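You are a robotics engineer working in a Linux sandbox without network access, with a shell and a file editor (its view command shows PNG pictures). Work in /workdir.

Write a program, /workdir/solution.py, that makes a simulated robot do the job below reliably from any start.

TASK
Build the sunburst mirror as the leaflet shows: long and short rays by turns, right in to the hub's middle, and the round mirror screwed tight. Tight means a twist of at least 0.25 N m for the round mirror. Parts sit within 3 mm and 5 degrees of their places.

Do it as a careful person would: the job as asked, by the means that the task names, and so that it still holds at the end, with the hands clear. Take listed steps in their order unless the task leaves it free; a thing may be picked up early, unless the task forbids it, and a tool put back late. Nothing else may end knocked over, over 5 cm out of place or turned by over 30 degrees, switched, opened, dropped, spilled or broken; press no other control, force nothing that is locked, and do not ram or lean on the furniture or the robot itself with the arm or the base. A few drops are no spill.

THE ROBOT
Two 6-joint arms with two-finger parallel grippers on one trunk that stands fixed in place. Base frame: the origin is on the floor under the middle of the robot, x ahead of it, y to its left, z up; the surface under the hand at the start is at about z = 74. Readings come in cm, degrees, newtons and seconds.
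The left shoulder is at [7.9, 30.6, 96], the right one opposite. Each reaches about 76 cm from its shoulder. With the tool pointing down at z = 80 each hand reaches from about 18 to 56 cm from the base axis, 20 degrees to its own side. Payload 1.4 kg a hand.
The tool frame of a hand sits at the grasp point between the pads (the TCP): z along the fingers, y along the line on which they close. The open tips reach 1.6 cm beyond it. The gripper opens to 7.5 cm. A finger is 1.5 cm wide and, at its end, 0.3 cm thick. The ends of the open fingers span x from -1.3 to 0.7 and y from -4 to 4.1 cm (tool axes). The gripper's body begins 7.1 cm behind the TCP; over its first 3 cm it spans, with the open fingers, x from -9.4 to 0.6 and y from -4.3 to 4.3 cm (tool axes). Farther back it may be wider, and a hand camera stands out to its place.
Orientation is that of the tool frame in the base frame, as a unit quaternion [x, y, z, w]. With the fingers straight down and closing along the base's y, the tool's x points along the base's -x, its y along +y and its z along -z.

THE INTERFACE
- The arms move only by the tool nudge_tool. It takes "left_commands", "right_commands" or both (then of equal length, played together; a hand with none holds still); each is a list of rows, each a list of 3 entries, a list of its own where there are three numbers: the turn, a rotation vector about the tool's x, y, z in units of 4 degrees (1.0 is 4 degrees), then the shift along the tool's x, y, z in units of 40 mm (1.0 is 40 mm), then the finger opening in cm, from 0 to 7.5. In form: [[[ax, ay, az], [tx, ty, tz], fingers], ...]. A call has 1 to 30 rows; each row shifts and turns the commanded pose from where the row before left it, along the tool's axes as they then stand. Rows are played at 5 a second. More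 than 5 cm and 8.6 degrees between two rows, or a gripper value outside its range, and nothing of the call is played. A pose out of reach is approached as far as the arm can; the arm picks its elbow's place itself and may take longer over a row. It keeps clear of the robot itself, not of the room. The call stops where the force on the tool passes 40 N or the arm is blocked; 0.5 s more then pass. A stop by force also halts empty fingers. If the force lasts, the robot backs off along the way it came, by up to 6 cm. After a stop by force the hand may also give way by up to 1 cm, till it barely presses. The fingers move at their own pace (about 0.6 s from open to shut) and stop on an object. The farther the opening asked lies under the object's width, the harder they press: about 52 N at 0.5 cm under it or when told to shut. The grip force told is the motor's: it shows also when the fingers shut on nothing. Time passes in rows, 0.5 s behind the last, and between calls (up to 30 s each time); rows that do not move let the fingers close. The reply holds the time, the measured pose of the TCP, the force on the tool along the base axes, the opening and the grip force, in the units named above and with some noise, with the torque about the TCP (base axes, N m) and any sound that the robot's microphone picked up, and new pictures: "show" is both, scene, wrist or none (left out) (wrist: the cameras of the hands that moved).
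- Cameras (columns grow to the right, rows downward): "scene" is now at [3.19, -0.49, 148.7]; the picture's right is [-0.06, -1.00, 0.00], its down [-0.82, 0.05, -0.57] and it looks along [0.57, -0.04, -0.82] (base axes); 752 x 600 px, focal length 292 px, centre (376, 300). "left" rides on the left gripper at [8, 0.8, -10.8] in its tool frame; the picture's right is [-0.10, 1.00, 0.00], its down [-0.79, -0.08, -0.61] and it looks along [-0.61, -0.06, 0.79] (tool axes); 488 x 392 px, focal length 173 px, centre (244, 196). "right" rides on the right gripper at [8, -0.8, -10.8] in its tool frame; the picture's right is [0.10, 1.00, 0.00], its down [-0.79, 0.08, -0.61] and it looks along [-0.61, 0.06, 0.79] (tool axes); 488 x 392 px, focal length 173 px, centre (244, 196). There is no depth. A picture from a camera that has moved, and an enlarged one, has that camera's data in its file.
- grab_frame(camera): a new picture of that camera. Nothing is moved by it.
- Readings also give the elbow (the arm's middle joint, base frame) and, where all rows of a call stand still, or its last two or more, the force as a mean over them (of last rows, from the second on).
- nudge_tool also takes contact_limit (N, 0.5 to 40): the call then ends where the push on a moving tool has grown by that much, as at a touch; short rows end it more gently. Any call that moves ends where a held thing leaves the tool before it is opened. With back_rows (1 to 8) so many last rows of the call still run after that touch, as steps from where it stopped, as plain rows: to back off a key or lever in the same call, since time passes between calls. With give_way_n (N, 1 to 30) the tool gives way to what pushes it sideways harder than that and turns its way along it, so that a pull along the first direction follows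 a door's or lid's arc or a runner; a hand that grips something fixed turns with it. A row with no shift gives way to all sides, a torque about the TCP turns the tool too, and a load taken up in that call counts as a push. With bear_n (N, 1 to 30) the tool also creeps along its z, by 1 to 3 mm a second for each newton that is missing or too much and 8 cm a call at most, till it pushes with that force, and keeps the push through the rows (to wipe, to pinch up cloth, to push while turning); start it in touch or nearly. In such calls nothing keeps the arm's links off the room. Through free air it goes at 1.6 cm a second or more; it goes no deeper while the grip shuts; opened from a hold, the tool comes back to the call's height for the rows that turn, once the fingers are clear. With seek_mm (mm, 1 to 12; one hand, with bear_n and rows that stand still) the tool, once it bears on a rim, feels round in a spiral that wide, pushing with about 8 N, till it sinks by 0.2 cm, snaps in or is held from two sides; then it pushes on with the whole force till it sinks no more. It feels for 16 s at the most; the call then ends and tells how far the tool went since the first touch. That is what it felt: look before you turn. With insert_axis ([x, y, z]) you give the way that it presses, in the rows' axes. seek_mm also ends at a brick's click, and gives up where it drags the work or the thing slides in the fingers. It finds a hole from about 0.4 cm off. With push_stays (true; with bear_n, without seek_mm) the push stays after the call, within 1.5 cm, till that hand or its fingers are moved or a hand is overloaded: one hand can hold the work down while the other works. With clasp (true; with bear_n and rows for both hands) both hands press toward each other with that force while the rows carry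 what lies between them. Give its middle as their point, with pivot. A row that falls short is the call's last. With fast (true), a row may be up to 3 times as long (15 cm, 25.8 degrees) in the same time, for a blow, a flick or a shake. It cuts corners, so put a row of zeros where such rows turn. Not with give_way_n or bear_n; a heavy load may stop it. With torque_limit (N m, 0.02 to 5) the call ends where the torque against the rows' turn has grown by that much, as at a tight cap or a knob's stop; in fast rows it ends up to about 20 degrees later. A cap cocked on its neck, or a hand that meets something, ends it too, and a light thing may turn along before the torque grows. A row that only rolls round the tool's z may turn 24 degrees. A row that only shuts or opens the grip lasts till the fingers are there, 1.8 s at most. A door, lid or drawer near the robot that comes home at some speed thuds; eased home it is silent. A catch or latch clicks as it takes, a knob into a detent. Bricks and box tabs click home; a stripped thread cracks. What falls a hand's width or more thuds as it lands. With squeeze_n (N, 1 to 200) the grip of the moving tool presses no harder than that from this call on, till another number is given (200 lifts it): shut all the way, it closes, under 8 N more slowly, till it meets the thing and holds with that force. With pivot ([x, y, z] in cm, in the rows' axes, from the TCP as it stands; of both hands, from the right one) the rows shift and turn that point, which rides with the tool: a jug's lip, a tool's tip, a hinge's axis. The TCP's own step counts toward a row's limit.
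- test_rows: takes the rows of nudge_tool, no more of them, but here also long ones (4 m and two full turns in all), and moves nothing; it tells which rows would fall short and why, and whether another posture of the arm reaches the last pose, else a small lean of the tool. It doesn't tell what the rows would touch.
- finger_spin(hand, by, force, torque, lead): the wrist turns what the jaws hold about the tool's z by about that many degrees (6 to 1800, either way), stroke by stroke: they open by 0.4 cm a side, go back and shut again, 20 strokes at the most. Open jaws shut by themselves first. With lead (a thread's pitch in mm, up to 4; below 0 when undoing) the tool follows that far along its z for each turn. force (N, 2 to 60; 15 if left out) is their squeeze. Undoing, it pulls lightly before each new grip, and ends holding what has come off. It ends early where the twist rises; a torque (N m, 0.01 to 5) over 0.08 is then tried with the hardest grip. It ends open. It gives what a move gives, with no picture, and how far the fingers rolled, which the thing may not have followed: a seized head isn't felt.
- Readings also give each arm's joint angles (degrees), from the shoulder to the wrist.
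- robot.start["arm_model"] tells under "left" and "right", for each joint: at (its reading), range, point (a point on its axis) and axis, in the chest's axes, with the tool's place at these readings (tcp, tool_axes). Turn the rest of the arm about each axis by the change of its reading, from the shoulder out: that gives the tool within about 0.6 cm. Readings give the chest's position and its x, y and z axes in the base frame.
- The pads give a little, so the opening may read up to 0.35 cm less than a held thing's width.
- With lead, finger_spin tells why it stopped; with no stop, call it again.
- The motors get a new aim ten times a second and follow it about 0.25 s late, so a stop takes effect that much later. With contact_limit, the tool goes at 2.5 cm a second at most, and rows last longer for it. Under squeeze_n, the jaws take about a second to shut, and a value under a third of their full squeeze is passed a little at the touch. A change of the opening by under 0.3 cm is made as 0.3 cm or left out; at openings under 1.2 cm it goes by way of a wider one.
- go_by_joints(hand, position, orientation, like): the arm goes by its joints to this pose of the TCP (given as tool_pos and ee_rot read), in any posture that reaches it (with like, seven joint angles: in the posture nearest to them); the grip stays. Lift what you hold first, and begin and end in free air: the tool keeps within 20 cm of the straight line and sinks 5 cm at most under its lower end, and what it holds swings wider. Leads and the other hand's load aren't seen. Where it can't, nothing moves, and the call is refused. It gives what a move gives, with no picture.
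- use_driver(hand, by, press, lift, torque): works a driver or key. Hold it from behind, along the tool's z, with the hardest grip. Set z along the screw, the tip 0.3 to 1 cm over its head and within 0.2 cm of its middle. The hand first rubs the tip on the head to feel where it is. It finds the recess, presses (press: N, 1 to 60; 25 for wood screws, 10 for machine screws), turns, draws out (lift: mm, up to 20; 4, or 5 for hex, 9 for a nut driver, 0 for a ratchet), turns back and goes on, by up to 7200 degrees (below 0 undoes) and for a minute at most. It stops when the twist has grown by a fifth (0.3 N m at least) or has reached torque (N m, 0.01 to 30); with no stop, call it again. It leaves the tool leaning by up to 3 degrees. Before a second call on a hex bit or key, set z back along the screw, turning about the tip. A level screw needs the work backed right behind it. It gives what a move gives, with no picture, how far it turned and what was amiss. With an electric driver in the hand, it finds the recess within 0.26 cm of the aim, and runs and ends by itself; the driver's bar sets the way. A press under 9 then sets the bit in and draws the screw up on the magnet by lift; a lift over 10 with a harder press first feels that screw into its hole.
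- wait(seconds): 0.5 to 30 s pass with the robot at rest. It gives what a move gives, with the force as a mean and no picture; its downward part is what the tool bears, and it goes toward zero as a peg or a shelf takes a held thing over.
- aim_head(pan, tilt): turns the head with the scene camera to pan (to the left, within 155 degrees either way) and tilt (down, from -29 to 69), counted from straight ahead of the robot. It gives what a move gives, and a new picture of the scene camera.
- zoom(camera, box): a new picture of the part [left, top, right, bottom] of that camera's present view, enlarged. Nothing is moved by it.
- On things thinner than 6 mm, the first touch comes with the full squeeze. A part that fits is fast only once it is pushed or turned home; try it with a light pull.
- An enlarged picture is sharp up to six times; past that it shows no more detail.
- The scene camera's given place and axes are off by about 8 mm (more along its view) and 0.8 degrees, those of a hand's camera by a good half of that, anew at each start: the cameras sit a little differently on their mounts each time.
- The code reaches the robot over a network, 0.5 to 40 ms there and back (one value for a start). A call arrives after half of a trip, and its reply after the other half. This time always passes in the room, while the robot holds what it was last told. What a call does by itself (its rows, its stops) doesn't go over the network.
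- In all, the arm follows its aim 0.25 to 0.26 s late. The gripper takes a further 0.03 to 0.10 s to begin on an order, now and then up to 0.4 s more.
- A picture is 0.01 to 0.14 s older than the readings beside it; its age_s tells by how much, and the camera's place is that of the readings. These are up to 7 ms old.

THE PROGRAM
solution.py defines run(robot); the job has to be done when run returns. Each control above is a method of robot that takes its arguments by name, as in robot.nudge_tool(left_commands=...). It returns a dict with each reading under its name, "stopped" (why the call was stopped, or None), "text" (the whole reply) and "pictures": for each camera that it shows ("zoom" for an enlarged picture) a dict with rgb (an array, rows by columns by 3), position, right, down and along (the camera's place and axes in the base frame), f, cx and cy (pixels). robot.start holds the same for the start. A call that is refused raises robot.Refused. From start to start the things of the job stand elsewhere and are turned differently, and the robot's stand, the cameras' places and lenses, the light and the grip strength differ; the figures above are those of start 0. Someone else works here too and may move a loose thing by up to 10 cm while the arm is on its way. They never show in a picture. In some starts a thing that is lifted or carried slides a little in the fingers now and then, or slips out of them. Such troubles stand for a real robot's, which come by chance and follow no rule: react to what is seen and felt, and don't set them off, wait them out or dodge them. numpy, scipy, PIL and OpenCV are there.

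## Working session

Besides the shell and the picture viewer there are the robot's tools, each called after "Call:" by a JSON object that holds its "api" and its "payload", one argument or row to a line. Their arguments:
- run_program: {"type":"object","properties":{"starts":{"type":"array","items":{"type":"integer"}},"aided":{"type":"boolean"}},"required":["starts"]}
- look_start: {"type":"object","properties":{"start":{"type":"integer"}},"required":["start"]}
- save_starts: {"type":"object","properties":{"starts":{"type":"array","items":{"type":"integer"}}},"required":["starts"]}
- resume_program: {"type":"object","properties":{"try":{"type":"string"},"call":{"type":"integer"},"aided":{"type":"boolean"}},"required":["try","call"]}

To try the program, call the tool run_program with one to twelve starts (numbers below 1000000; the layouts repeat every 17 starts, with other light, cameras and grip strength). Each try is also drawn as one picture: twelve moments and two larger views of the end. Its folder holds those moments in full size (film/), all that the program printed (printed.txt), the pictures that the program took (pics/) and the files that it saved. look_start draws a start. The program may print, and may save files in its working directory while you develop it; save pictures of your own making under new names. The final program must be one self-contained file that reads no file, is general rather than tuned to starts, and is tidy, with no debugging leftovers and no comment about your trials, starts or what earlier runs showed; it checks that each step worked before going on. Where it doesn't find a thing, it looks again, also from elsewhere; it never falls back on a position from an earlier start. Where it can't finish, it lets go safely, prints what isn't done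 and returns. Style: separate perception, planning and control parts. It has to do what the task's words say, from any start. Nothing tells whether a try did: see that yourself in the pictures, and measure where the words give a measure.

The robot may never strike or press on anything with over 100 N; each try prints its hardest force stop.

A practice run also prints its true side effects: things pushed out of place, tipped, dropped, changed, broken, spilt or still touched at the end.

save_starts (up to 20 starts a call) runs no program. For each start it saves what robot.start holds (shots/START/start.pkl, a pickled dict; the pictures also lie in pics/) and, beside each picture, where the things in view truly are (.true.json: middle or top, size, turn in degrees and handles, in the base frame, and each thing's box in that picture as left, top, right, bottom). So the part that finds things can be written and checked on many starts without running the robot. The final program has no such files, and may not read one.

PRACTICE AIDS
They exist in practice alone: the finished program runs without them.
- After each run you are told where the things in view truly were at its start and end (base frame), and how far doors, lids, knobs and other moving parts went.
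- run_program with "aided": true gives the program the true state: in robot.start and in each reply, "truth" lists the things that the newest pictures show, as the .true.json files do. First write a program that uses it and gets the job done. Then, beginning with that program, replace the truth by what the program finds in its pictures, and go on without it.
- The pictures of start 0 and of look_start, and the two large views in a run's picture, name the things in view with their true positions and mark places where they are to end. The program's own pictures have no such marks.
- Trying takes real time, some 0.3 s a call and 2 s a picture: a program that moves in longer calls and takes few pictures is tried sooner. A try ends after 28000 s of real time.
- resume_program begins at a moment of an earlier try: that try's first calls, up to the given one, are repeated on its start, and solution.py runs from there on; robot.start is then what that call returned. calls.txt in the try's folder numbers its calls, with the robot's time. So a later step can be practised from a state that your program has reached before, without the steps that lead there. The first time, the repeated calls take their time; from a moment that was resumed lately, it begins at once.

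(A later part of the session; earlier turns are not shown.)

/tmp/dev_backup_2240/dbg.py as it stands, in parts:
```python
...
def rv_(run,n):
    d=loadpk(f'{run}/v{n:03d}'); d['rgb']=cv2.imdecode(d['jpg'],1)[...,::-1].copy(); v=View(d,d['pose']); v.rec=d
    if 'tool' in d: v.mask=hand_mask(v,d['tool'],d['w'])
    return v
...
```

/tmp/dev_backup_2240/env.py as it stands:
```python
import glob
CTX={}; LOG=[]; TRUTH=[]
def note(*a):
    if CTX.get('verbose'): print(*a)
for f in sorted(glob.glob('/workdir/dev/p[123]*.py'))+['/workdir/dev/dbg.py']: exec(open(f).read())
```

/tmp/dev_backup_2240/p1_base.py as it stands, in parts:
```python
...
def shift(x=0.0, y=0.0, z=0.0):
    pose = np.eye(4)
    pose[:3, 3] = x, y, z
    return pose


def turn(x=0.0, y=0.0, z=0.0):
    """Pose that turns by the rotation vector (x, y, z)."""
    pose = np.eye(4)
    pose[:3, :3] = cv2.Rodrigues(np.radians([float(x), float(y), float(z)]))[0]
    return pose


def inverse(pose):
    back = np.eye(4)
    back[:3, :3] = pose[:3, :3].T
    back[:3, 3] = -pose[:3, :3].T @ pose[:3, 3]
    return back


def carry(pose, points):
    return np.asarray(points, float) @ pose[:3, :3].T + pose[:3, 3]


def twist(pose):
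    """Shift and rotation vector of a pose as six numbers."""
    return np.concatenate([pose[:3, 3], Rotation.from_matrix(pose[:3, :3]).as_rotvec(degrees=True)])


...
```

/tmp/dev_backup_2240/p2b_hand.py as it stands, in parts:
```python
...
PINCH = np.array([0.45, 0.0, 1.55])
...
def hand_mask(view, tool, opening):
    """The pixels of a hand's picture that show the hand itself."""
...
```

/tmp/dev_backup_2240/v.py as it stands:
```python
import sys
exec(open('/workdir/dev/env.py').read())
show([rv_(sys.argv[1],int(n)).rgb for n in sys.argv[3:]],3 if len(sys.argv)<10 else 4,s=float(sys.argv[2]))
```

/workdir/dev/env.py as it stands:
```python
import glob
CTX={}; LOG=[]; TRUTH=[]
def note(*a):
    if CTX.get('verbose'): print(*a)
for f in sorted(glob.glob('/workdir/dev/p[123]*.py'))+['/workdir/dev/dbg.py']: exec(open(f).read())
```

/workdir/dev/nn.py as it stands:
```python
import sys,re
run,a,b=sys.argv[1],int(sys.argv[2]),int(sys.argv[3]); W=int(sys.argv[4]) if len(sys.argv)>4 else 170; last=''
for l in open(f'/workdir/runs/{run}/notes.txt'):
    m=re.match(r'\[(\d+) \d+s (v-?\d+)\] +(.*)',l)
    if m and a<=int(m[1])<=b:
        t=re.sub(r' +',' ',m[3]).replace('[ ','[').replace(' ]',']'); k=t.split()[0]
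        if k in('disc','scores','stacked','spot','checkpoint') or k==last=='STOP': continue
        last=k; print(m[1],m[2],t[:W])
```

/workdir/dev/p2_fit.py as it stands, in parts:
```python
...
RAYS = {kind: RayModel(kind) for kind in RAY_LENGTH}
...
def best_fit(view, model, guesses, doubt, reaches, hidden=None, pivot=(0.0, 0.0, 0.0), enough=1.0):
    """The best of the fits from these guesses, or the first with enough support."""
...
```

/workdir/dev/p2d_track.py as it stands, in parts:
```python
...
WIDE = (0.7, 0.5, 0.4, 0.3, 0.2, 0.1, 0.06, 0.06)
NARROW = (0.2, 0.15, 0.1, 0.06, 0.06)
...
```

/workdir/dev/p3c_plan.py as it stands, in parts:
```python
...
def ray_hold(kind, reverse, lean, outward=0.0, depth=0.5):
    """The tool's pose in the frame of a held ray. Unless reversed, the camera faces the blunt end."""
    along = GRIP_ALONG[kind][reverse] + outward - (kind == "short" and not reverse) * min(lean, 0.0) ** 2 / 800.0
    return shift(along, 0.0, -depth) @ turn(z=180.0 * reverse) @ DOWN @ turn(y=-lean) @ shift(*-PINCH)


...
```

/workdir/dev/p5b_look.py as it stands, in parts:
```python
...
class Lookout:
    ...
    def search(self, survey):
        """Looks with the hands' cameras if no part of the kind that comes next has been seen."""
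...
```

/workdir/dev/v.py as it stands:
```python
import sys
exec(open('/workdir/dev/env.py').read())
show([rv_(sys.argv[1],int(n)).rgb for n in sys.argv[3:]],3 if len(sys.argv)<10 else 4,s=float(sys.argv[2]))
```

```bash
cd /workdir/dev && python nn.py 043_start47 100 300 170 | grep -v -E ' seat |disc |scores' | cut -c1-165 | head -90
```

```text
101 v40 check [-0.1 -0.01 -0.07 -0.09 0.15 0.09] 0.82 217
103 v41 check [0.14 -0.14 0.02 -0.24 -0.01 0.24] 0.90 241
106 v42 check [0.03 0. -0.09 -0.24 0.17 -0.53] 0.89 244
108 v43 check [-0.24 0.3 0.02 -0.09 0.37 0.5] 0.87 255
110 v44 check [0.18 -0.15 0.14 -0.12 0.04 -0.03] 0.84 258
110 v44 TROUBLE a ray isn't in its slot 
117 v49 hub [45.86 1.79 74.01 -0.04 0.08 -10.13] 0.89 245
117 v49 SURVEY 0 [] {'long': 7, 'short': 7, 'plate': 1, 'mirror': 1} amiss []
117 v49 TRUE hub [45.8, 2.3, 75.6] -113.00 gaps -139:0.02/75.4/46
117 v49 SLOT 11 long -87.28
119 v49 long [43.1 -0.78 75.2] ('right', True, 0.0, 0.0) 0.00 0.00 3.60 1.50
120 v50 see [0.01 -0.04 0.1 47.4 0.74 0.46] 0.93 124 pitch 0.5 true tilt 46 dz -0.15
121 v50 long [43.07 -0.75 75.3] ('right', True, 0.0, 0.0) -14.00 0.00 3.60 10.06
122 v51 see [0.25 0.28 0.16 -1.35 0.92 -0.88] 0.99 132 pitch 1.7 true tilt 46 dz 0.02
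127 v51 width 1.10 [0.01 -0.05 -0.1 -0.43 0.09 0.38] -14.00 3.60 11.41
130 v52 held [-0.07 -0.01 0.17 0.02 0.92 -0.02] 0.97 56 hub [0.15 -0.06 -0.01 -0.33 -0.04 0.01] 0.96 216
131 v52 off [0.66 -0.14 2.3 -0.38 -0.26 -0.33] [0.99 -0.68 0.74]
135 v53 held [-0.01 0.01 0.03 0.06 0.59 -0.1] 0.99 60 hub [-0.03 -0.12 -0.03 -0.02 0.08 -0.08] 0.81 40
135 v53 off [0.35 0.17 0.98 0.42 0.31 0.01] [0.41 0.08 0.74]
137 v54 held [-0.01 -0. 0.05 0.01 0.91 0.01] 0.99 60 hub [-0.11 -0.08 -0.03 -0.01 0.13 -0.21] 0.82 23
137 v54 in [0.54 -0.05 -0.04 -0.59 -0.08 0.27]
138 v54 end [-0.17 -0.07 0.13 -0.19 -0.14 -0.]
144 v55 check [0.07 0.19 -0.01 0.09 0.04 -0.25] 0.94 354
144 v55 TRUE hub [45.9, 2.2, 75.6] -113.00 gaps -88:0.11
144 v55 SLOT 3 long 66.48
145 v55 long [55.33 26.25 76.] ('left', False, 0.0, 0.0) 0.00 0.00 3.60 0.00
146 v56 see [-0.03 0.3 -0.04 -0.57 0.29 0.42] 0.96 99 pitch 0.3 true tilt 0 dz -0.07
155 v56 width 1.09 [-0.1 -0.48 -0.54 0.43 -0.2 -0.05] 0.00 3.60 5.00
158 v57 held [0.06 -0.02 0.05 -0.11 0.53 0.13] 0.79 41 hub [-0.1 -0.21 -0.03 0.09 -0.05 -0.1] 0.96 137
158 v57 off [0.65 0.17 2.35 0.57 0.87 0.04] [0.6 0.85 0.74]
162 v58 held [-0.01 -0. 0.01 -0.07 0.03 0.05] 0.79 41 hub [-0.02 0.19 0.06 0.13 0.01 0.12] 0.97 139
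162 v58 off [0.42 -0.2 0.98 -0.34 0.26 -0.2] [0.41 -0.09 0.74]
167 v59 held [0.15 -0.16 -1.05 -0.82 -4.93 0.61] 0.94 49 hub [-0.01 -0.01 -0.01 0.09 0.03 -0.05] 0.98 140
167 v59 in [0.76 -0.3 -0.04 -1.07 -4.45 0.34]
167 v59 in [0.76 -0.3 0.26 -1.07 -4.45 0.34]
167 v59 in [0.76 -0.3 0.56 -1.07 -4.45 0.34]
167 v59 TROUBLE a ray has come down beside its slot 
168 v59 lay long [41.99 52.36 74.59 3.3 -1.91 119.96] 1.57
179 v64 hub [45.93 1.72 73.98 0.09 0.01 -10.64] 0.93 352
179 v64 SURVEY 1 [] {'long': 6, 'short': 7, 'plate': 1, 'mirror': 1} amiss []
179 v64 TRUE hub [45.9, 2.2, 75.6] -113.00 gaps -88:0.11
179 v64 SLOT 9 long -139.21
180 v64 long [46.54 26.5 76.] ('left', False, 8.0, 0.0) 0.00 0.00 3.60 0.20
181 v65 see [-0.16 0.21 -0.1 -0.13 0.11 0.29] 0.97 101 pitch 0.1 true tilt 0 dz -0.11
185 v65 width 1.10 [-0.02 -0. -0.18 -0.3 -0.01 -0.04] 0.00 3.60 5.20
189 v66 held [0.16 -0.04 0.07 -0.04 0.55 0.22] 0.94 48 hub [-0.11 -0.04 -0.13 -0.12 0.22 -0.13] 0.96 180
189 v66 off [0.4 -0.01 2.42 -0.45 0.98 0.19] [0.38 -0.73 0.74]
193 v67 held [-0.01 -0.01 0.01 -0.03 0.06 0.14] 0.95 50 hub [0.05 0.13 0.08 -0.01 0.11 0.07] 0.96 147
193 v67 off [0.51 0.16 1.04 -0.18 0.06 -0.43] [0.51 0.02 0.74]
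195 v68 held [-0. -0.02 0.01 -0.05 -0.33 0.06] 0.84 41 hub [-0.12 0.14 -0.07 0.03 0.12 -0.98] 0.91 128
195 v68 in [0.5 -0.03 -0.08 -1.39 -0.35 0.45]
196 v68 end [-0.23 0.02 0.04 -0.38 -0.07 -0.17]
202 v69 check [0.15 -0.1 -0.06 -0.04 -0.14 -0.15] 0.92 430
202 v69 TRUE hub [45.8, 2.3, 75.6] -115.00 gaps -140:-0.03 -88:0.11
202 v69 SLOT 3 long 65.31
203 v69 long [37.75 26.5 76.] ('left', False, 8.0, 0.0) 0.00 0.00 3.60 0.20
204 v70 see [-0.04 0.2 -0.07 -0.02 0.18 0.34] 0.91 94 pitch 0.2 true tilt 0 dz -0.09
209 v70 width 1.10 [0.05 -0.08 -0. 0.37 -0.13 0.07] 0.00 3.60 5.20
212 v71 held [-0.02 -0.04 0.06 0.1 0.31 0.28] 0.84 42 hub [-0.18 -0.17 -0.05 0.1 0.04 -0.06] 0.97 129
212 v71 off [0.55 0.14 2.61 0.47 0.72 0.35] [0.52 0.92 0.74]
216 v72 held [0.26 -0.13 -0.65 -0.49 1.04 -0.12] 0.97 51 hub [0.02 0.05 0.02 0.18 -0.08 -0.07] 0.97 128
216 v72 in [0.7 -0.25 0.41 -0.57 1.2 -0.09]
216 v72 off [0.7 -0.25 0.71 -0.57 1.2 -0.09] [0.7 -0.26 0.74]
224 v73 held [-0. 0.01 0.01 0.08 -0.01 -0.03] 0.88 44 hub [0.01 -0. 0.04 -0.08 -0.01 0.09] 0.98 127
224 v73 off [0.32 -0.05 1.69 0.44 -1.09 0.61] [0.31 0.37 0.74]
231 v74 held [0.25 -0.11 -0.59 -0.42 1.39 -0.23] 0.94 48 hub [-0.03 0.09 -0.02 0.02 0.09 0.03] 0.98 123
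231 v74 in [0.81 -0.32 0.59 0.09 1.06 -0.18]
231 v74 off [0.81 -0.32 0.89 0.09 1.06 -0.18] [0.81 -0.25 0.74]
238 v75 held [0.01 0.01 -0. 0.05 0.12 -0.19] 0.89 43 hub [-0.01 -0.03 0. 0.07 -0.03 -0.07] 0.99 129
238 v75 off [0.19 -0.03 1.72 1.65 -1.44 -0.54] [0.18 0.4 0.74]
241 v76 held [-0.1 -0.13 -0.77 -0.41 -3.86 0.37] 0.92 46 hub [0.08 -0.02 -0.01 -0.02 -0.03 -0.33] 0.93 125
241 v76 in [0.28 -0.18 0.33 0.33 -3.92 0.92]
241 v76 TROUBLE a ray has come down beside its slot 
242 v76 lay long [49.67 52.12 74.59 3.3 -1.91 119.96] 7.61
253 v81 hub [46.01 1.82 73.9 -0.04 -0.16 -12.41] 0.93 432
253 v81 SURVEY 2 [] {'long': 5, 'short': 7, 'plate': 1, 'mirror': 1} amiss []
253 v81 TRUE hub [45.9, 2.3, 75.6] -115.00 gaps -141:0.05 -89:0.10
253 v81 SLOT 3 long 64.73
254 v81 long [41.93 52.41 74.59] ('left', False, -10.0, 0.0) 0.00 0.00 3.60 0.31
255 v82 see [-0.29 0.07 -0.42 -1.55 -1.26 -0.11] 0.97 97 pitch -4.4 true tilt 3 dz -0.27
264 v82 width 1.11 [0.08 0.08 -0.06 -0.09 0.21 -0.08] 0.00 3.60 5.31
267 v83 held [0.11 -0.12 -0.29 -1.07 0.24 0.16] 0.93 43 hub [-0.12 -0.15 0.03 0.18 0.04 0.03] 0.96 157
267 v83 off [0.71 -0.15 2.09 -1.03 0.35 -0.02] [0.61 0.41 0.74]
277 v84 held [0. -0.01 -0.07 -0.15 -0.28 0.13] 0.95 42 hub [0.01 -0.03 0.19 0.11 -0.03 -0.16] 0.96 153
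277 v84 off [0.53 -0.42 0.88 1.74 0.2 -0.28] [0.52 -0.36 0.74]
286 v85 held [0.01 -0.02 -0.08 -0.2 -0.22 0.19] 0.93 41 hub [-0.09 0.09 -0.1 0.02 0.16 0.12] 0.96 153
286 v85 off [0.49 -0.31 1.25 2.84 -0.05 -0.88] [0.45 -0.09 0.74]
295 v86 held [0. -0.02 -0.09 -0.21 -0.26 0.13] 0.89 40 hub [-0.02 -0.03 -0. -0. 0.03 -0.] 0.95 152
295 v86 off [0.62 -0.41 1.6 3.24 0.61 -1.07] [0.56 -0.04 0.74]
```

```bash
cd /workdir/dev && python v.py 043_start47 1.0 58 59 71 72 73 74; cat p2d_track.py
```

```text
# ---------------------------------------------------------------------------
# Perception: close looks with a hand's camera
# ---------------------------------------------------------------------------

WIDE = (0.7, 0.5, 0.4, 0.3, 0.2, 0.1, 0.06, 0.06)
NARROW = (0.2, 0.15, 0.1, 0.06, 0.06)
MIRROR_SEAT = 2.4
ODD_LIES = ((0.0, 0.0, 0.0), (0.5, 0.0, 0.06), (-0.5, 0.0, 0.06), (1.1, 0.0, 0.08),
            (0.5, 7.0, 0.12), (0.5, -7.0, 0.12), (1.0, 14.0, 0.12), (1.0, -14.0, 0.12))
ODD_ROLLS = ((0.0, 0.0), (45.0, 0.0), (22.0, 0.04), (-22.0, 0.04))
STACK_HEIGHTS = {"plate": (PLATE_SEAT,), "mirror": (MIRROR_SEAT, 2.7, 3.0)}


def outline_points(part, margin):
    """Points round a part, to aim a camera by."""
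    points = carry(part.pose, part.model.hull)
    return np.concatenate([points + offset for offset in np.r_[np.eye(3), -np.eye(3)] * margin])


def levelled(pose):
    """The pose of a round part, set level if it is nearly so."""
    return pose if tilt_of(pose) > 4.5 else shift(*place_of(pose))


def locate_ray(view, ray, floor):
    """Fits a lying ray to a close view. It may lie rolled or on other parts, but an odd lie must fit clearly better."""
    pivot, doubt = (ray.model.length / 2, 0.0, 0.0), [0.5, 0.5, 0.4, 2.0, 1.2, 2.0]
    moves = moves_about(pivot, np.linspace(-1.3, 1.3, 14), np.linspace(-1.3, 1.3, 14), np.linspace(-6.0, 6.0, 7))
    middle, best = upright(ray.pose) @ shift(*pivot), (-1.0, None)
    for (rise, pitch, odd_lie), (roll, odd_roll) in itertools.product(ODD_LIES, ODD_ROLLS):
        if best[0] < 0.9 - odd_lie - odd_roll:
            pose = shift(z=rise) @ middle @ turn(y=pitch) @ inverse(shift(*pivot)) @ turn(x=roll)
            pose = scan(view, ray.model, pose, turn(x=-roll) @ moves @ turn(x=roll), 0.2)
            fit = fit_pose([view], ray.model, pose, doubt, (0.3,) + NARROW, None, pivot)
            sunk = max(0.0, -0.5 - floor.clearance(carry(fit.pose, ray.model.hull)))
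            score = fit.support * min(fit.count / 25.0, 1.0) - odd_lie - odd_roll - 0.3 * sunk
            best = max(best, (score, fit), key=lambda option: option[0])
    return best[1]


def locate_disc(view, part):
    """Fits the lying plate or mirror to a close view."""
    guesses = [shift(x, y, z) @ part.pose for z in (0.0, -0.8, 0.8) for x in (0.0, -0.7, 0.7) for y in (0.0, -0.7, 0.7)]
    fit = best_fit(view, part.model, guesses, [1.0, 1.0, 0.4, 3.0, 3.0, 0.01], WIDE, enough=0.85)
    fit.pose = levelled(fit.pose)
    return fit


def locate_held_ray(view, kind, tool, held):
    """Fits the ray in the fingers; where it doesn't fit as it was taken, it may have slid or tipped."""
    pivot = carry(inverse(held), PINCH - [0.0, 0.0, 0.5]) * [1, 0, 0]

    def slid(alongs, rises, pitches):
        return [tool @ held @ shift(*pivot + [x, 0.0, z]) @ turn(y=pitch) @ shift(*-pivot)
                for x, z, pitch in itertools.product(alongs, rises, pitches)]

    fit = best_fit(view, RAYS[kind], slid((0.0, -0.3, 0.3), [0.0], [0.0]), [0.3, 0.1, 0.12, 0.5, 1.2, 0.5], NARROW, None, pivot)
    if fit.support < 0.85:
        guesses = slid((0.0, -0.6, 0.6, -1.2, 1.2), (0.0, -0.5), (0.0, -7.0, 7.0, 15.0))
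        other = best_fit(view, RAYS[kind], guesses, [0.5, 0.1, 0.3, 1.0, 4.0, 0.5], WIDE[2:], None, pivot)
        gripped = carry(inverse(tool) @ other.pose, pivot)[2] < FINGER_END + BAR_HALF
        fit = other if gripped and other.support > fit.support + 0.1 else fit
    return fit


def locate_held_disc(view, model, tool, held):
    """Fits the plate or the mirror in the fingers."""
    doubt = [0.3, 0.3, 0.2, 1.5, 1.5, 0.01]
    fit = fit_pose([view], model, tool @ held, doubt, (0.4, 0.3) + NARROW)
    if fit.support < 0.75:
        guesses = [tool @ shift(x, 0.0, z) @ shift(*PINCH) @ turn(y=pitch) @ shift(*-PINCH) @ held
                   for x in (0.0, -0.6, 0.6) for z in (0.0, 0.5) for pitch in (0.0, -7.0, 7.0)]
        fit = best_fit(view, model, guesses + [fit.pose], [0.5, 0.5, 0.3, 3.0, 3.0, 0.01], WIDE[1:])
    return fit


def locate_seated_ray(view, hub, slot, kind, hidden, rise=0.0, roll=0.0):
    """Fits a ray that lies in or on this slot, with its blunt end so much too high; it may stand off the middle."""
    back, ball = inverse(hub), RAYS[kind].ball

    def sunk(points, eye):
        local = carry(back, points)
        return (np.hypot(local[:, 0], local[:, 1]) < HUB_RADIUS + 0.4) & (local[:, 2] < TOOTH_TOP) | hidden(points, eye)

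    lie = shift(*ball) @ turn(y=math.degrees(rise / ball[0])) @ shift(*-ball) @ turn(x=roll)
    model, home, doubt = RAYS[kind], hub @ slot_pose(slot) @ lie, [0.4, 0.06, 0.04, 1.0, 0.3, 1.0]
    gaps = np.arange(-0.1 - 0.5 * rise, 1.9, 0.1)
    moves = inverse(lie) @ moves_about((1.5, 0.0, 0.0), gaps, [0.0], np.linspace(-2.5, 2.5, 11)) @ lie
    fit = best_fit(view, model, [scan(view, model, home, moves, 0.1, sunk), home], doubt, NARROW, sunk)
    slides = moves_about((0.0, 0.0, 0.0), gaps - twist(inverse(home) @ fit.pose)[0], [0.0], [0.0])
    other = fit_pose([view], model, scan(view, model, fit.pose, slides, 0.1, sunk), doubt, NARROW, sunk)
    return other if other.support > fit.support else fit


def plate_on(hub):
    return Part("plate", hub @ shift(z=PLATE_SEAT))


def gap_in_slot(view, hub, slot, kind, covered):
    """How far the ray stands off the hub's middle; None unless the view shows it down in this slot, not on its rim."""
    pose, hidden = hub @ slot_pose(slot), shadows_of([plate_on(hub)] if covered else [])
    if not view.shows(view.project(carry(pose, np.r_[RAYS[kind].ball + ring(BALL, 0.0, 6), [[0.0, 0.0, BAR_HALF]]]))).all():
        return None
    fit = locate_seated_ray(view, hub, slot, kind, hidden)
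    rival = max(locate_seated_ray(view, hub, slot, kind, hidden, *lie).support for lie in ((0.95, 0.0), (0.25, 45.0)))
    off = twist(inverse(pose) @ fit.pose)
    note("    seat", slot, kind, "%.0f" % yaw_of(pose), off, fit.support, fit.count, rival)  #dbg
    seated = fit.support > max(0.62, rival + 0.03) and off[0] > -0.3 and abs(off[1]) < 0.18 and abs(off[5]) < 3.0
    return off[0] if seated else None


def find_stacked(view, hub, kind):
    """A list of the plate or the mirror if the view shows it on the stud, else an empty one."""
    guesses = [hub @ shift(z=height) for height in STACK_HEIGHTS[kind]]
    fit = best_fit(view, MODELS[kind], guesses, [0.15, 0.15, 0.1, 1.0, 1.0, 0.01], (0.3,) + NARROW)
    off = twist(inverse(hub) @ fit.pose)
    note("    stacked", kind, off, fit.support, fit.count)  #dbg
    level = norm(off[3:5]) < 4.0 and off[2] < max(STACK_HEIGHTS[kind]) + 0.3
    found = fit.support > 0.55 and norm(off[:2]) < 0.3 and level
    return [Part(kind, shift(*place_of(hub)[:2], TABLE + max(off[2], STACK_HEIGHTS[kind][0])))] if found else []


def locate_hub(view, pose, filled, hidden=None):
    """Fits the hub, with the rays that it holds, to a close view."""
    model = HubModel(filled)
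    fit = fit_pose([view], model, pose, [0.5, 0.5, 0.2, 0.6, 0.6, 2.0], (0.5, 0.3, 0.2, 0.1, 0.06, 0.06), hidden)
    if fit.support < 0.75:
        guesses = [pose @ shift(x, y, z) for x in (0.0, -0.7, 0.7) for y in (0.0, -0.7, 0.7) for z in (-0.3, 0.3)]
        fit = best_fit(view, model, guesses + [fit.pose], [0.7, 0.7, 0.4, 1.0, 1.0, 2.0], WIDE[1:], hidden)
    return fit


def locate_turned_hub(view, pose, filled, hidden):
    """Fits the hub under the plate when it may have turned by any angle."""
    model, doubt = HubModel(filled), [0.5, 0.5, 0.2, 0.6, 0.6, 3.0]
    fit = fit_pose([view], model, pose, doubt, WIDE[1:], hidden)
    if fit.support < 0.8:
        guesses = [pose @ turn(z=share * SLOT_STEP) for share in np.arange(-6, 6) / 6.0]
        fit = best_fit(view, model, guesses, doubt, WIDE, hidden)
    return fit


def follow_hub(view, pose, filled, hidden):
    """Corrects the pose of the hub when little of it but its rays shows."""
    offsets = np.r_[np.zeros((1, 3)), ring(0.25, 0.0, 4)]
    for more in (ring(0.6, 0.0, 8), ring(1.0, 0.0, 12), None):
        guesses = [pose @ shift(*offset) for offset in offsets]
        fit = best_fit(view, HubModel(filled), guesses, [0.25, 0.25, 0.08, 0.25, 0.25, 0.3], (0.25,) + NARROW, hidden)
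        if fit.support > 0.75 or more is None:
            return fit
        offsets = np.r_[[carry(inverse(pose), place_of(fit.pose))], more]
```

View /tmp/a.png

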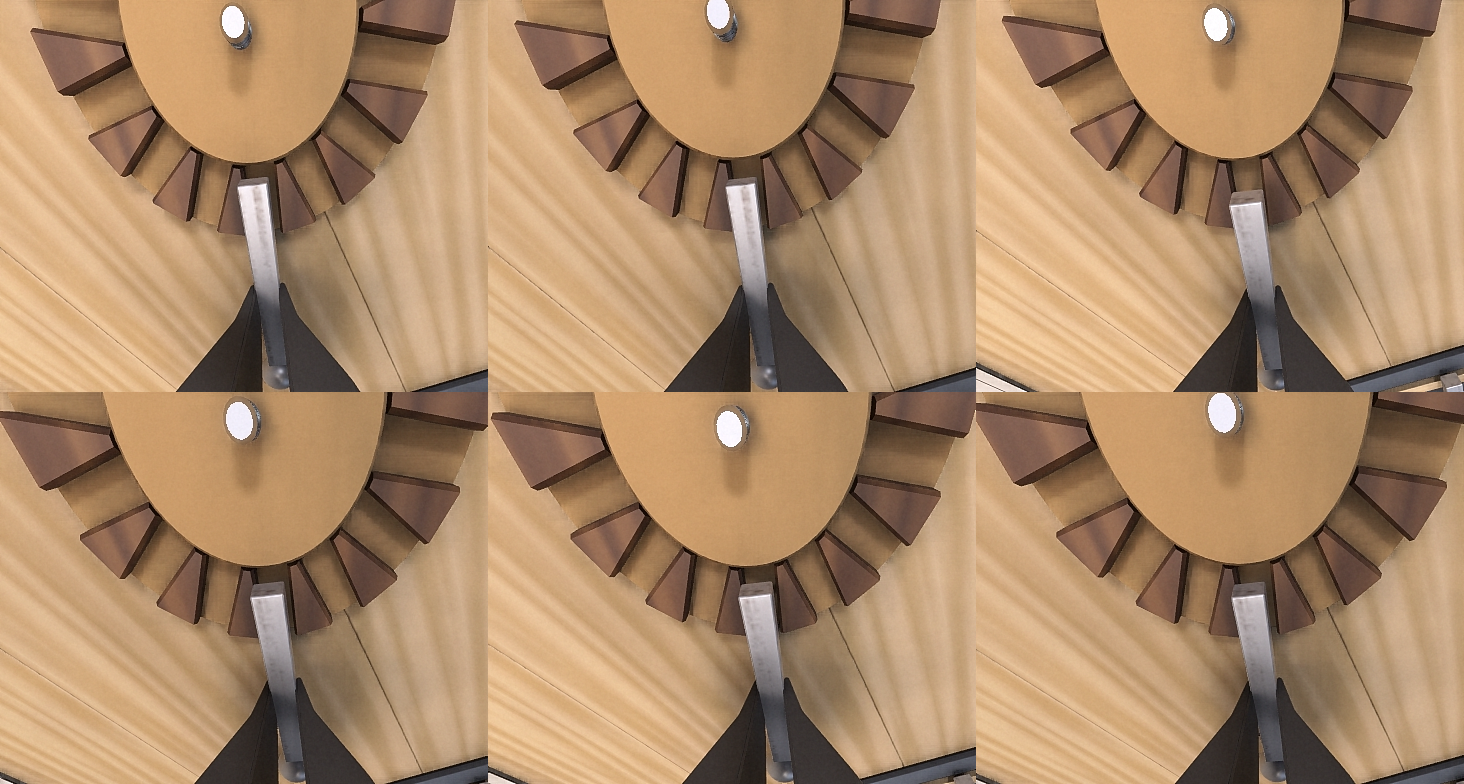

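```bash
cd /workdir/dev && cat > t71.py <<'EOF'
import glob,re,collections,numpy as np
for f in sorted(glob.glob('/workdir/runs/03[789]_*/notes.txt')+glob.glob('/workdir/runs/04[0-9]_*/notes.txt')):
    cur=None
    for l in open(f):
        if ' SLOT ' in l: cur=dict(f=f.split('/')[-2],l=l.strip(),h=[],style=None)
        elif cur is not None:
            if cur['style'] is None and "('" in l: cur['style']=re.search(r"\('.*\)",l).group(0)
            m=re.search(r'v(\d+)\]    held \[(.*?)\] (\S+) (\d+)',l)
            if m: cur['h'].append([float(x) for x in m.group(2).split()]+[float(m.group(3)),int(m.group(1))])
            if '      end ' in l or 'TROUBLE' in l:
                h=np.array(cur['h'])
                if len(h) and ((abs(h[:,2])>0.4)|(abs(h[:,0])>0.6)|(abs(h[:,4])>4.5)).any():
                    print(cur['f'],cur['l'].split()[5],cur['style'][:15],'TROUBLE' in l,' '.join('v%d:%.1f/%.1f/%.0f(%.2f)'%(o[7],o[0],o[2],o[4],o[6]) for o in h[:5]))
                cur=None
EOF
python t71.py | cut -c1-220; sed -n '150,379p' p2_fit.py
```

```text
037_start14 long ('left', True,  False v106:0.3/0.2/9(0.89) v107:-0.0/-0.0/0(0.90) v108:-0.0/-0.0/0(0.92) v109:-0.0/0.0/0(0.91) v110:-0.0/-0.0/0(0.94)
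037_start14 long ('left', True,  True v120:0.0/0.8/17(1.00)
037_start4 long ('left', True,  False v94:-0.1/0.0/0(0.94) v95:-0.1/-0.0/-0(0.86) v96:0.0/0.0/0(0.85) v97:0.1/-1.7/-9(0.96)
037_start6 long ('left', False, False v78:0.2/0.9/6(0.98) v79:-0.0/0.1/0(0.98) v80:-0.0/0.1/0(0.96) v81:-0.1/0.1/0(0.98)
037_start6 long ('left', False, False v110:-0.0/-0.4/2(0.98) v111:-0.0/-0.0/0(0.90) v112:0.0/-0.0/0(0.97) v113:0.0/-0.0/0(0.95) v114:0.0/-0.0/0(0.97)
037_start7 short ('right', True, False v193:0.0/-0.3/-5(0.96) v194:0.0/0.1/0(0.86) v195:0.0/0.1/1(0.81)
038_start10 long ('left', True,  False v76:-0.2/0.0/1(0.68) v77:0.2/0.3/8(0.76) v78:1.5/-0.8/-2(0.84)
038_start10 short ('right', False True v86:0.2/-0.7/2(0.96) v87:0.0/-0.0/0(0.96) v88:0.0/0.0/-0(1.00) v89:0.0/-0.0/0(0.96) v90:-0.0/0.0/0(0.98)
038_start12 long ('left', False, False v121:0.4/0.2/6(0.94) v122:-0.1/0.1/-0(0.97) v123:-0.0/0.0/-1(0.92)
039_start15 long ('left', False, False v58:-0.3/0.5/1(0.97) v59:-0.1/0.1/0(0.95) v60:-0.1/0.1/-0(0.98) v61:-0.1/0.0/-0(0.85)
040_start7 short ('right', True, False v138:0.0/0.1/0(0.91) v139:-0.0/-0.1/-4(0.87) v140:-0.0/-0.1/-5(0.87) v141:0.0/-0.0/-0(0.78)
041_start19 long ('left', False, False v102:0.2/0.1/0(0.83) v103:-0.8/-0.1/-6(0.96) v104:-0.3/0.3/1(0.94) v105:-0.3/0.3/-2(1.00) v106:-0.4/0.4/1(0.95)
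041_start30 short ('right', False False v135:0.1/0.0/-0(0.92) v136:0.0/-0.0/-0(0.86) v137:-0.0/-0.0/-0(0.86) v138:0.2/-0.6/2(0.98)
041_start30 short ('right', False True v173:0.4/0.1/0(0.88) v174:0.0/-0.0/-0(0.94) v175:-0.0/0.0/0(0.92) v176:-0.1/0.2/1(0.98) v177:-0.1/0.2/1(1.00)
041_start32 long ('left', False, False v58:-0.2/0.6/1(0.96) v59:-0.1/0.1/0(0.98) v60:-0.1/0.1/0(1.00) v61:-0.1/0.1/0(0.93)
041_start32 short ('right', False False v83:0.1/-0.0/-0(0.90) v84:-0.0/0.0/-0(0.88) v85:0.2/-0.7/1(0.98)
041_start32 short ('right', False False v99:0.1/-0.1/-0(0.96) v100:-0.0/0.0/-0(0.92) v101:0.1/-0.3/9(0.95)
043_start31 long ('left', True,  False v97:0.1/0.2/5(0.92) v98:-0.0/-0.0/-0(0.88) v99:-0.0/-0.0/-0(0.83) v100:-0.0/0.0/-0(0.96)
043_start31 short ('right', True, False v137:0.3/0.1/-3(0.92) v138:0.0/0.0/0(0.93) v139:0.0/0.0/-0(0.94) v140:0.0/0.0/0(0.93) v141:0.0/0.0/0(0.90)
043_start47 long ('left', False, False v37:-0.0/0.1/0(0.92) v38:0.1/-0.7/2(0.98)
043_start47 long ('left', False, True v57:0.1/0.1/1(0.79) v58:-0.0/0.0/0(0.79) v59:0.1/-1.1/-5(0.94)
043_start47 long ('left', False, True v71:-0.0/0.1/0(0.84) v72:0.3/-0.7/1(0.97) v73:-0.0/0.0/-0(0.88) v74:0.2/-0.6/1(0.94) v75:0.0/-0.0/0(0.89)
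043_start47 long ('left', True,  False v93:0.0/0.1/0(0.82) v94:0.0/0.0/0(0.80) v95:-0.3/-0.2/5(0.88) v96:0.0/0.0/0(0.88) v97:0.0/0.0/0(0.82)
043_start53 long ('left', True,  False v71:0.2/0.8/14(1.00) v72:0.0/0.0/1(0.99) v73:0.0/0.0/1(0.99) v74:0.0/0.1/1(1.00)
        self.balance = np.array([0.58 * self.length, 0.0, 0.0])
        square = np.array([[0, -1, -1], [0, 1, -1], [0, 1, 1], [0, -1, 1]]) * BAR_HALF
        bevel, self.ball_radius, self.ball_slack = RAY_LOOKS[kind]
        face = square * (1.0 - bevel / BAR_HALF)
        self.bar = Prism([face, face + [self.bar_length, 0, 0]], 0.3)
        self.bulk = np.array([[x, 0.0, 0.0, 0.7, BAR_HALF] for x in np.arange(0.5, self.bar_length, 0.6)]
                             + [[*self.ball, BALL, BALL]])
        self.hull = np.concatenate([square + [x, 0, 0] for x in np.arange(0.0, self.bar_length, 1.5)]
                                   + [self.ball + BALL * np.r_[ring(1.0, 0.0, 6), [[0, 0, -1]]]])

    def hides(self, points, eye, margin=0.05):
        half = BAR_HALF + margin
        return (hidden_by_box(points, eye, [-margin, -half, -half], [self.bar_length, half, half])
                | hidden_by_ball(points, eye, self.ball, BALL + margin))

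    def edges(self, eye):
        bar = self.bar.edges(eye, ANY, 0.4)
        end = bar[:, 0] < 1e-6
        bar[end, 10] = np.where(bar[end, 2] > BAR_HALF - 0.05, 4.0, 1.0)
        bar = bar[~hidden_by_ball(bar[:, :3], eye, self.ball, BALL)]
        ball = ball_edges(self.ball, self.ball_radius, eye, self.ball_slack)
        half = BAR_HALF + 0.1
        ball = ball[~hidden_by_box(ball[:, :3], eye, [0, -half, -half], [self.bar_length + 0.1, half, half])]
        return np.concatenate([bar, ball])


RAYS = {kind: RayModel(kind) for kind in RAY_LENGTH}


def tooth_layer(height, half_gap):
    half = SLOT_STEP / 2
    spread = [(r, s * (r * sind(half) - half_gap) / cosd(half)) for r, s in ((3.9, -1), (6.7, -1), (6.7, 1), (3.9, 1))]
    return np.array([[x, y, height] for x, y in spread])


class DiscModel:
    """A round part: the origin is under its middle, the outline gives its height over the radius."""

    def __init__(self, outline, circles):
        self.radii, self.heights = np.transpose(outline)
        self.radius, self.height = self.radii.max(), self.heights.max()
        self.balance = np.array([0.0, 0.0, 0.6 * self.height])
        self.bulk = np.array([[0.0, 0.0, 0.0, self.radius, self.height]])
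        self.hull = np.concatenate([ring(self.radius, 0.0, 16), ring(self.radius / 2, 0.0, 8)])
        self.table = np.concatenate([circle_edges(r, z, max(20, round(14 * r)), ANY, w) for r, z, w in circles])

    def hides(self, points, eye, margin=0.05):
        hidden, run = np.zeros(len(points), bool), eye - points
        for level in np.linspace(0.0, self.height, 8):
            cross = points + run * ((level - points[:, 2]) / run[:, 2])[:, None]
            radius = np.hypot(cross[:, 0], cross[:, 1])
            solid = (radius < self.radius + margin) & (level < np.interp(radius, self.radii, self.heights) + 0.01)
            hidden |= solid & (level + 2.0 * margin > points[:, 2] + 0.05)
        return hidden

    def edges(self, eye):
        return self.table[~self.hides(self.table[:, :3], eye, 0.0)]


PLATE = DiscModel([(0.0, PLATE_FLOOR), (5.59, PLATE_FLOOR), (5.6, 1.4), (6.6, 1.4)],
                  [(6.6, 1.4, 1.0), (5.6, 1.4, 1.0), (5.58, PLATE_FLOOR, 0.5), (6.6, 0.0, 0.5), (0.55, PLATE_FLOOR, 2.0)])
MIRROR = DiscModel([(0.0, 1.54), (2.82, 1.54), (2.9, 1.4)], [(2.9, 1.4, 0.7), (2.55, 1.54, 1.5), (2.9, 0.0, 1.0)])


class HubModel:
    """The hub with the rays in its slots: the origin is under its middle and x runs along a slot."""

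    teeth = Prism([tooth_layer(SLOT_FLOOR, SLOT_HALF), tooth_layer(TOOTH_TOP - 0.17, SLOT_HALF),
                   tooth_layer(TOOTH_TOP, SLOT_HALF + 0.116)], 0.45
                  ).repeated([turn(z=(k + 0.5) * SLOT_STEP) for k in range(SLOTS)])

    bulk = np.array([[0.0, 0.0, 0.0, HUB_RADIUS, BOSS_TOP], [0.0, 0.0, 0.0, 0.5, STUD_TOP]])
    hull = ring(HUB_RADIUS, 0.0, 16)

    def __init__(self, filled=None):
        self.filled = filled or {}

    def edges(self, eye):
        teeth = self.teeth.edges(eye, DARK)
        teeth = teeth[~hidden_by_disc(teeth[:, :3], eye, BOSS_RADIUS + 0.05, BOSS_TOP)]
        side = unit([-eye[1], eye[0], 0.0])
        shaft = np.outer(np.linspace(2.1, 3.1, 5), [0, 0, 1])
        stud = [edge_table(shaft + 0.39 * out, [0, 0, 1], out, ANY, 0.5, 0.03) for out in (side, -side)]
        table = np.concatenate([teeth, circle_edges(3.66, BOSS_TOP, 56, BRIGHT, 0.5)] + stud)
        owner = np.full(len(table), -1)
        for slot, kind in self.filled.items():
            pose = slot_pose(slot)
            ray = RAYS[kind].edges(carry(inverse(pose), eye))
            outside = np.maximum(ray[:, :1] - (HUB_RADIUS - BOSS_RADIUS), 0.0)
            slack = 0.025 + 0.01 * outside + 0.08 * (np.abs(ray[:, 3:4]) < 0.999)
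            keep = (ray[:, 0] > 0.4) & ((outside[:, 0] > 0.5) | (ray[:, 2] > 0))
            ray = edge_table(carry(pose, ray[:, :3]), ray[:, 3:6] @ pose[:3, :3].T, ray[:, 6:9] @ pose[:3, :3].T,
                             ANY, ray[:, 10:11] * np.where(outside > 0, 0.35, 0.7), slack)[keep]
            table, owner = np.concatenate([table, ray]), np.r_[owner, np.full(len(ray), slot)]
        for slot, kind in self.filled.items():
            keep = (owner == slot) | ~shadow_of(RAYS[kind], slot_pose(slot))(table[:, :3], eye)
            table, owner = table[keep], owner[keep]
        return table


MODELS = dict(RAYS, hub=HubModel(), plate=PLATE, mirror=MIRROR)


def shadow_of(model, pose):
    """A test for the points that the part at this pose hides from an eye."""
    back = inverse(pose)
    return lambda points, eye: model.hides(carry(back, points), carry(back, eye), 0.12)


def shadows_of(parts):
    """A test for the points that any of the parts hides from an eye."""
    tests = [shadow_of(part.model, part.pose) for part in parts]
    return lambda points, eye: np.any([np.zeros(len(points), bool)] + [test(points, eye) for test in tests], 0)


def find_edges(view, pixels, normals, shade, reach):
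    """Searches along each normal for the edge; gives its offset in pixels and its contrast."""
    step = 0.5 if reach < 12 else 1.0
    count = int(reach / step) + 3
    offsets = np.arange(-count, count + 1) * step
    line = pixels[:, None] + normals[:, None] * offsets[:, None]
    side = (normals[:, ::-1] * [1.2, -1.2])[:, None]
    colour = (view.colours(line) + view.colours(line + side) + view.colours(line - side)) / 3
    change = colour[:, 4:] - colour[:, :-4]
    level = cv2.blur(colour.mean(2), (11, 1))[:, 2:-2] + 25.0
    light = change.mean(2)
    tint = change - colour[:, 2:-2] * (light / (colour[:, 2:-2].mean(2) + 5.0))[..., None]
    free = np.sqrt(light ** 2 + 1.5 * (tint ** 2).sum(2))
    strength = np.where(shade[:, None] == ANY, free, light * shade[:, None])
    offsets = offsets[2:-2]
    peak = (strength[:, 1:-1] >= strength[:, :-2]) & (strength[:, 1:-1] > strength[:, 2:])
    merit = np.sqrt(np.maximum(strength / level, 0)) * np.exp(-0.7 * (offsets / reach) ** 2)
    best = (merit[:, 1:-1] * peak).argmax(1) + 1
    rows = np.arange(len(pixels))
    before, top, after = (strength[rows, best + k] for k in (-1, 0, 1))
    fine = np.clip(0.5 * (after - before) / np.maximum(2 * top - before - after, 1e-6), -0.5, 0.5)
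    return offsets[best] + fine * step, top / level[rows, best] * peak[rows, best - 1]


class Fit:
    """A fitted pose, the share of edge points that were found, and its uncertainty."""

    def __init__(self, pose, support, count, spread):
        self.pose, self.support, self.count, self.spread = pose, support, count, spread


def edge_terms(view, model, pose, reach, hidden):
    """Linearised edge errors in cm for small moves of the model along its own axes."""
    eye = carry(inverse(pose), view.eye)
    table = model.edges(eye)
    points = carry(pose, table[:, :3])
    pixels = view.project(points)
    keep = view.shows(pixels, 4.0)
    if hidden is not None:
        keep &= ~hidden(points, view.eye)
    if keep.sum() < 3:
        return None
    table, points, pixels = table[keep], points[keep], pixels[keep]
    across = unit(np.cross(table[:, 3:6], table[:, :3] - eye))
    across *= np.where((across * table[:, 6:9]).sum(1) < 0, -1.0, 1.0)[:, None]
    along = unit(view.project(points + 0.01 * table[:, 3:6] @ pose[:3, :3].T) - pixels)
    normals = along[:, ::-1] * [1, -1]
    scale = ((view.project(points + 0.01 * across @ pose[:3, :3].T) - pixels) * normals).sum(1) / 0.01
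    normals *= np.sign(scale)[:, None]
    scale = np.maximum(np.abs(scale), 1e-3)
    offset, contrast = find_edges(view, pixels, normals, table[:, 9], max(2.0, reach * np.median(scale)))
    slope = np.hstack([across, np.radians(np.cross(table[:, :3], across))])
    clear = np.clip((contrast - 0.03) / 0.07, 0.0, 1.0)
    return slope, offset / scale, clear, np.hypot(0.35 / scale, table[:, 11]), table[:, 10]


def fit_pose(views, model, guess, doubt, reaches, hidden=None, pivot=(0.0, 0.0, 0.0)):
    """Moves the model from the guess onto the edges in the views.

    doubt: how far the guess may be off along and about its axes, taken at the pivot.
    reaches: how far edges are sought in each round.
    """
    pose, centre = guess, shift(*pivot)
    prior = np.diag(1.0 / np.square(doubt))
    for reach in reaches:
        terms = [t for t in (edge_terms(v, model, pose, reach, hidden) for v in views) if t]
        if not terms:
            return Fit(guess, 0.0, 0, np.array(doubt, float))
        slope, error, clear, noise, weight = (np.concatenate(part) for part in zip(*terms))
        slope[:, 3:] -= np.radians(np.cross(pivot, slope[:, :3]))
        drift = twist(inverse(guess @ centre) @ pose @ centre)
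        move = np.zeros(6)
        for width in (0.7, 0.45, 0.3, 0.2, 0.2):
            sigma = np.maximum(noise * 1.5, reach * width)
            trust = clear * weight / (1 + ((error - slope @ move) / sigma) ** 2) ** 2
            gain = trust / (4.0 * np.maximum(noise, 0.1 * reach) ** 2)
            normal = slope.T @ (slope * gain[:, None]) + prior
            move = np.linalg.solve(normal, slope.T @ (gain * error) - prior @ drift)
        pose = pose @ centre @ from_twist(move) @ inverse(centre)
    found = (np.abs(error - slope @ move) < 2.5 * noise) & (clear > 0.15)
    return Fit(pose, float(np.average(found, weights=weight)), int(found.sum()), np.sqrt(np.diag(np.linalg.inv(normal))))


def best_fit(view, model, guesses, doubt, reaches, hidden=None, pivot=(0.0, 0.0, 0.0), enough=1.0):
    """The best of the fits from these guesses, or the first with enough support."""
    fits = []
    for guess in guesses:
        fits.append(fit_pose([view], model, guess, doubt, reaches, hidden, pivot))
        if fits[-1].support > enough and fits[-1].count >= 25:
            break
    return max(fits, key=lambda fit: fit.support * min(fit.count, 25))


def moves_about(pivot, along, across, yaws):
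    """All small moves in the level that are made up of these shifts and turns about the pivot."""
    turns = np.array([shift(*pivot) @ turn(z=yaw) @ inverse(shift(*pivot)) for yaw in yaws])
    return np.concatenate([shift(x, y) @ turns for x in along for y in across])


def scan(view, model, guess, moves, step, hidden=None):
    """The guess after the move that brings most of the model's edges onto edges, weak or strong."""
    table = model.edges(carry(inverse(guess), view.eye))
    table = table if hidden is None else table[~hidden(carry(guess, table[:, :3]), view.eye)]
    if not len(table):
        return guess
    points = carry(guess, table[:, :3])
    along = view.project(points + step * table[:, 3:6] @ guess[:3, :3].T) - view.project(points)
    normals = unit(along[:, ::-1] * [1, -1]) * max(1.0, 0.6 * step * view.f / norm(view.eye - place_of(guess)))
    poses = guess @ moves
    pixels = view.project(table[:, :3] @ poses[:, :3, :3].transpose(0, 2, 1) + poses[:, None, :3, 3])
    inner, outer = view.colours(pixels - normals), view.colours(pixels + normals)
    contrast = np.linalg.norm(inner - outer, axis=2) / (inner.mean(2) + outer.mean(2) + 50.0)
    return poses[((contrast / (contrast + 0.08) * view.shows(pixels)) @ table[:, 10]).argmax()]
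```

```bash
cd /workdir/dev && cat env.py dbg.py | head -50; cat > t72.py <<'EOF'
exec(open('/workdir/dev/env.py').read())
import re
def both(view, kind, tool, held):
    pivot = carry(inverse(held), PINCH - [0.0, 0.0, 0.5]) * [1, 0, 0]
    def slid(alongs, rises, pitches):
        return [tool @ held @ shift(*pivot + [x, 0.0, z]) @ turn(y=pitch) @ shift(*-pivot) for x, z, pitch in itertools.product(alongs, rises, pitches)]
    fit = best_fit(view, RAYS[kind], slid((0.0, -0.3, 0.3), [0.0], [0.0]), [0.3, 0.1, 0.12, 0.5, 1.2, 0.5], NARROW, None, pivot)
    other=None
    if fit.support < 0.85:
        guesses = slid((0.0, -0.6, 0.6, -1.2, 1.2), (0.0, -0.5), (0.0, -7.0, 7.0, 15.0))
        other = best_fit(view, RAYS[kind], guesses, [0.5, 0.1, 0.3, 1.0, 4.0, 0.5], WIDE[2:], None, pivot)
    return fit,other
for f in sorted(glob.glob('/workdir/runs/03[789]_*/notes.txt')+glob.glob('/workdir/runs/04[0-9]_*/notes.txt')):
    cur=None; run=f.split('/')[-2]
    for l in open(f):
        if ' SLOT ' in l: cur=dict(kind=l.split()[5],h=[],style=None)
        elif cur is not None:
            if cur['style'] is None and "('" in l: cur['style']=eval(re.search(r"\('.*\)",l).group(0))
            m=re.search(r'v(\d+)\]    held \[(.*?)\] (\S+) (\d+)',l)
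            if m: cur['h'].append([float(x) for x in m.group(2).split()]+[float(m.group(3)),int(m.group(1))])
            if '      end ' in l or 'TROUBLE' in l:
                h=np.array(cur['h'])
                if len(h) and ((abs(h[:,2])>0.4)|(abs(h[:,0])>0.6)|(abs(h[:,4])>3.5)).any():
                    held=inverse(ray_hold(cur['kind'],*cur['style'][1:])); out=[]
                    for i,o in enumerate(h[:6]):
                        v=rv_(run,int(o[7])); tool=v.rec['tool']; v.mask=hand_mask(v,tool,v.rec['w'])
                        fit,other=both(v,cur['kind'],tool,held)
                        s='v%d %.2f'%(o[7],fit.support)
                        if other is not None and other.support>fit.support+0.1:
                            d=twist(inverse(fit.pose)@other.pose); s+='->%.2f[%.1f %.1f %.0f]'%(other.support,d[0],d[2],d[4]); fit=other
                        out.append(s)
                        if i==0: held=inverse(tool)@fit.pose
                    print(run,cur['kind'],cur['style'][1],' | '.join(out))
                cur=None
EOF
python t72.py | cut -c1-230
```

```text
import glob
CTX={}; LOG=[]; TRUTH=[]
def note(*a):
    if CTX.get('verbose'): print(*a)
for f in sorted(glob.glob('/workdir/dev/p[123]*.py'))+['/workdir/dev/dbg.py']: exec(open(f).read())
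import pickle, glob
np.set_printoptions(precision=2,suppress=True,linewidth=200)
def picpose(p):
    T=np.eye(4); T[:3,:3]=Rotation.from_matrix(np.array([p['right'],p['down'],p['along']]).T).as_matrix(); T[:3,3]=p['position']; return T
def loadpk(n): return pickle.load(open(sorted(glob.glob('/workdir/runs/'+n+'.pkl'))[0],'rb'))
def loadv(n):
    p=loadpk(n); v=View(p,picpose(p)); v.pic=p; return v
def overlay(view,items,name=None,s=2,hidden=None):
    im=cv2.resize(view.rgb,None,fx=s,fy=s,interpolation=cv2.INTER_CUBIC); C=[(0,255,0),(255,0,255),(0,120,255),(255,0,0)]
    for k,(m,T) in enumerate(items):
        P=carry(T,m.edges(carry(inverse(T),view.eye))[:,:3])
        if hidden is not None: P=P[~hidden(P,view.eye)]
        for u in view.project(P):
            if abs(u).max()<3000: cv2.circle(im,tuple(np.round((u*s-.5)*16).astype(int).tolist()),16,C[k%4],-1,cv2.LINE_AA,4)
    if name: cv2.imwrite(name,im[...,::-1])
    return im
def rv_(run,n):
    d=loadpk(f'{run}/v{n:03d}'); d['rgb']=cv2.imdecode(d['jpg'],1)[...,::-1].copy(); v=View(d,d['pose']); v.rec=d
    if 'tool' in d: v.mask=hand_mask(v,d['tool'],d['w'])
    return v
def show(ims,cols=3,name='/tmp/a.png',s=1.0):
    h=max(i.shape[0] for i in ims); w=max(i.shape[1] for i in ims); W=np.zeros((h*((len(ims)+cols-1)//cols),w*min(cols,len(ims)),3),np.uint8)
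    for k,i in enumerate(ims): W[k//cols*h:k//cols*h+i.shape[0],k%cols*w:k%cols*w+i.shape[1]]=i
    if s!=1: W=cv2.resize(W,None,fx=s,fy=s,interpolation=cv2.INTER_AREA)
    cv2.imwrite(name,W[...,::-1])
037_start14 long True v106 0.70->0.93[0.0 0.1 5] | v107 0.99 | v108 1.00 | v109 0.97 | v110 0.99 | v111 0.99
037_start14 long True v120 0.47->1.00[0.5 0.6 17]
037_start4 long True v94 0.93 | v95 0.84->0.95[0.2 -1.7 -9] | v96 0.84 | v97 0.85->0.96[0.2 -1.7 -9]
037_start6 long False v78 0.64->0.98[0.6 0.8 6] | v79 0.98 | v80 0.96 | v81 0.98
037_start6 long False v102 0.87 | v103 0.73->0.98[-1.1 -0.1 -4] | v104 0.90 | v105 0.80->0.97[0.0 -0.1 -2]
037_start6 long False v110 0.95 | v111 0.90 | v112 0.97 | v113 0.91 | v114 0.96 | v115 0.93
037_start7 short True v193 0.68->0.98[0.1 -0.9 -6] | v194 0.84 | v195 0.85
038_start10 long True v76 0.65->0.76[0.0 0.1 6] | v77 0.74 | v78 0.74->0.86[1.5 -0.8 -5]
038_start10 short False v86 0.81->0.96[0.2 -0.7 2] | v87 0.96 | v88 1.00 | v89 0.96 | v90 0.98 | v91 0.96
038_start12 long False v121 0.82->0.92[-0.1 0.0 5] | v122 0.97 | v123 0.94
038_start8 short False v127 1.00 | v128 1.00 | v129 0.83->0.94[0.2 -0.0 4]
039_start15 long False v58 0.91 | v59 0.95 | v60 0.93 | v61 0.80
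040_start7 short True v127 0.93 | v128 0.83 | v129 0.85 | v130 0.86 | v131 0.80 | v132 0.87
040_start7 short True v138 0.81->0.96[0.0 -0.9 -6] | v139 0.87 | v140 0.87 | v141 0.87
041_start19 long False v102 0.79->0.91[-0.2 0.3 -2] | v103 0.92 | v104 0.92 | v105 0.92 | v106 0.88 | v107 0.98
041_start30 long True v93 0.82 | v94 0.71->0.96[-0.0 -0.5 0] | v95 0.67->0.98[-0.0 -0.5 -0] | v96 0.69->0.99[0.0 -0.5 -0] | v97 0.65->0.96[-0.0 -0.5 -0] | v98 0.88
041_start30 short False v135 0.92 | v136 0.86 | v137 0.86 | v138 0.78->0.98[0.2 -0.5 2]
041_start30 short False v173 0.80 | v174 0.79->0.96[0.2 -0.2 2] | v175 0.96 | v176 0.90 | v177 0.92 | v178 0.86
041_start32 long False v58 0.75->0.98[-0.2 0.3 1] | v59 0.98 | v60 1.00 | v61 0.93
041_start32 short False v83 0.90 | v84 0.88 | v85 0.78->0.98[0.2 -0.7 2]
041_start32 short False v99 0.79->0.98[0.1 -0.2 -0] | v100 0.92 | v101 0.84
043_start31 long True v97 0.79 | v98 0.73->0.94[0.1 0.1 5] | v99 0.77->0.90[0.1 0.2 6] | v100 0.87
043_start31 short True v137 0.80 | v138 0.86 | v139 0.82->0.94[0.2 0.1 -2] | v140 0.79->0.93[0.2 0.1 -2] | v141 0.83 | v142 0.85
043_start47 long False v37 0.90 | v38 0.86
043_start47 long False v57 0.75 | v58 0.72->0.96[0.2 -1.1 2] | v59 0.72->0.94[0.2 -1.1 2]
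043_start47 long False v71 0.84 | v72 0.80->0.97[0.3 -0.6 1] | v73 0.89 | v74 0.81->0.94[0.2 -0.6 1] | v75 0.90 | v76 0.80->0.91[0.2 -0.6 1]
043_start47 long True v93 0.82 | v94 0.80->0.90[-0.2 -0.2 3] | v95 0.76->0.88[-0.3 -0.2 4] | v96 0.87 | v97 0.82 | v98 0.80->0.94[-0.3 -0.2 4]
043_start53 long True v71 0.59->1.00[0.7 0.7 14] | v72 0.99 | v73 0.99 | v74 1.00
```

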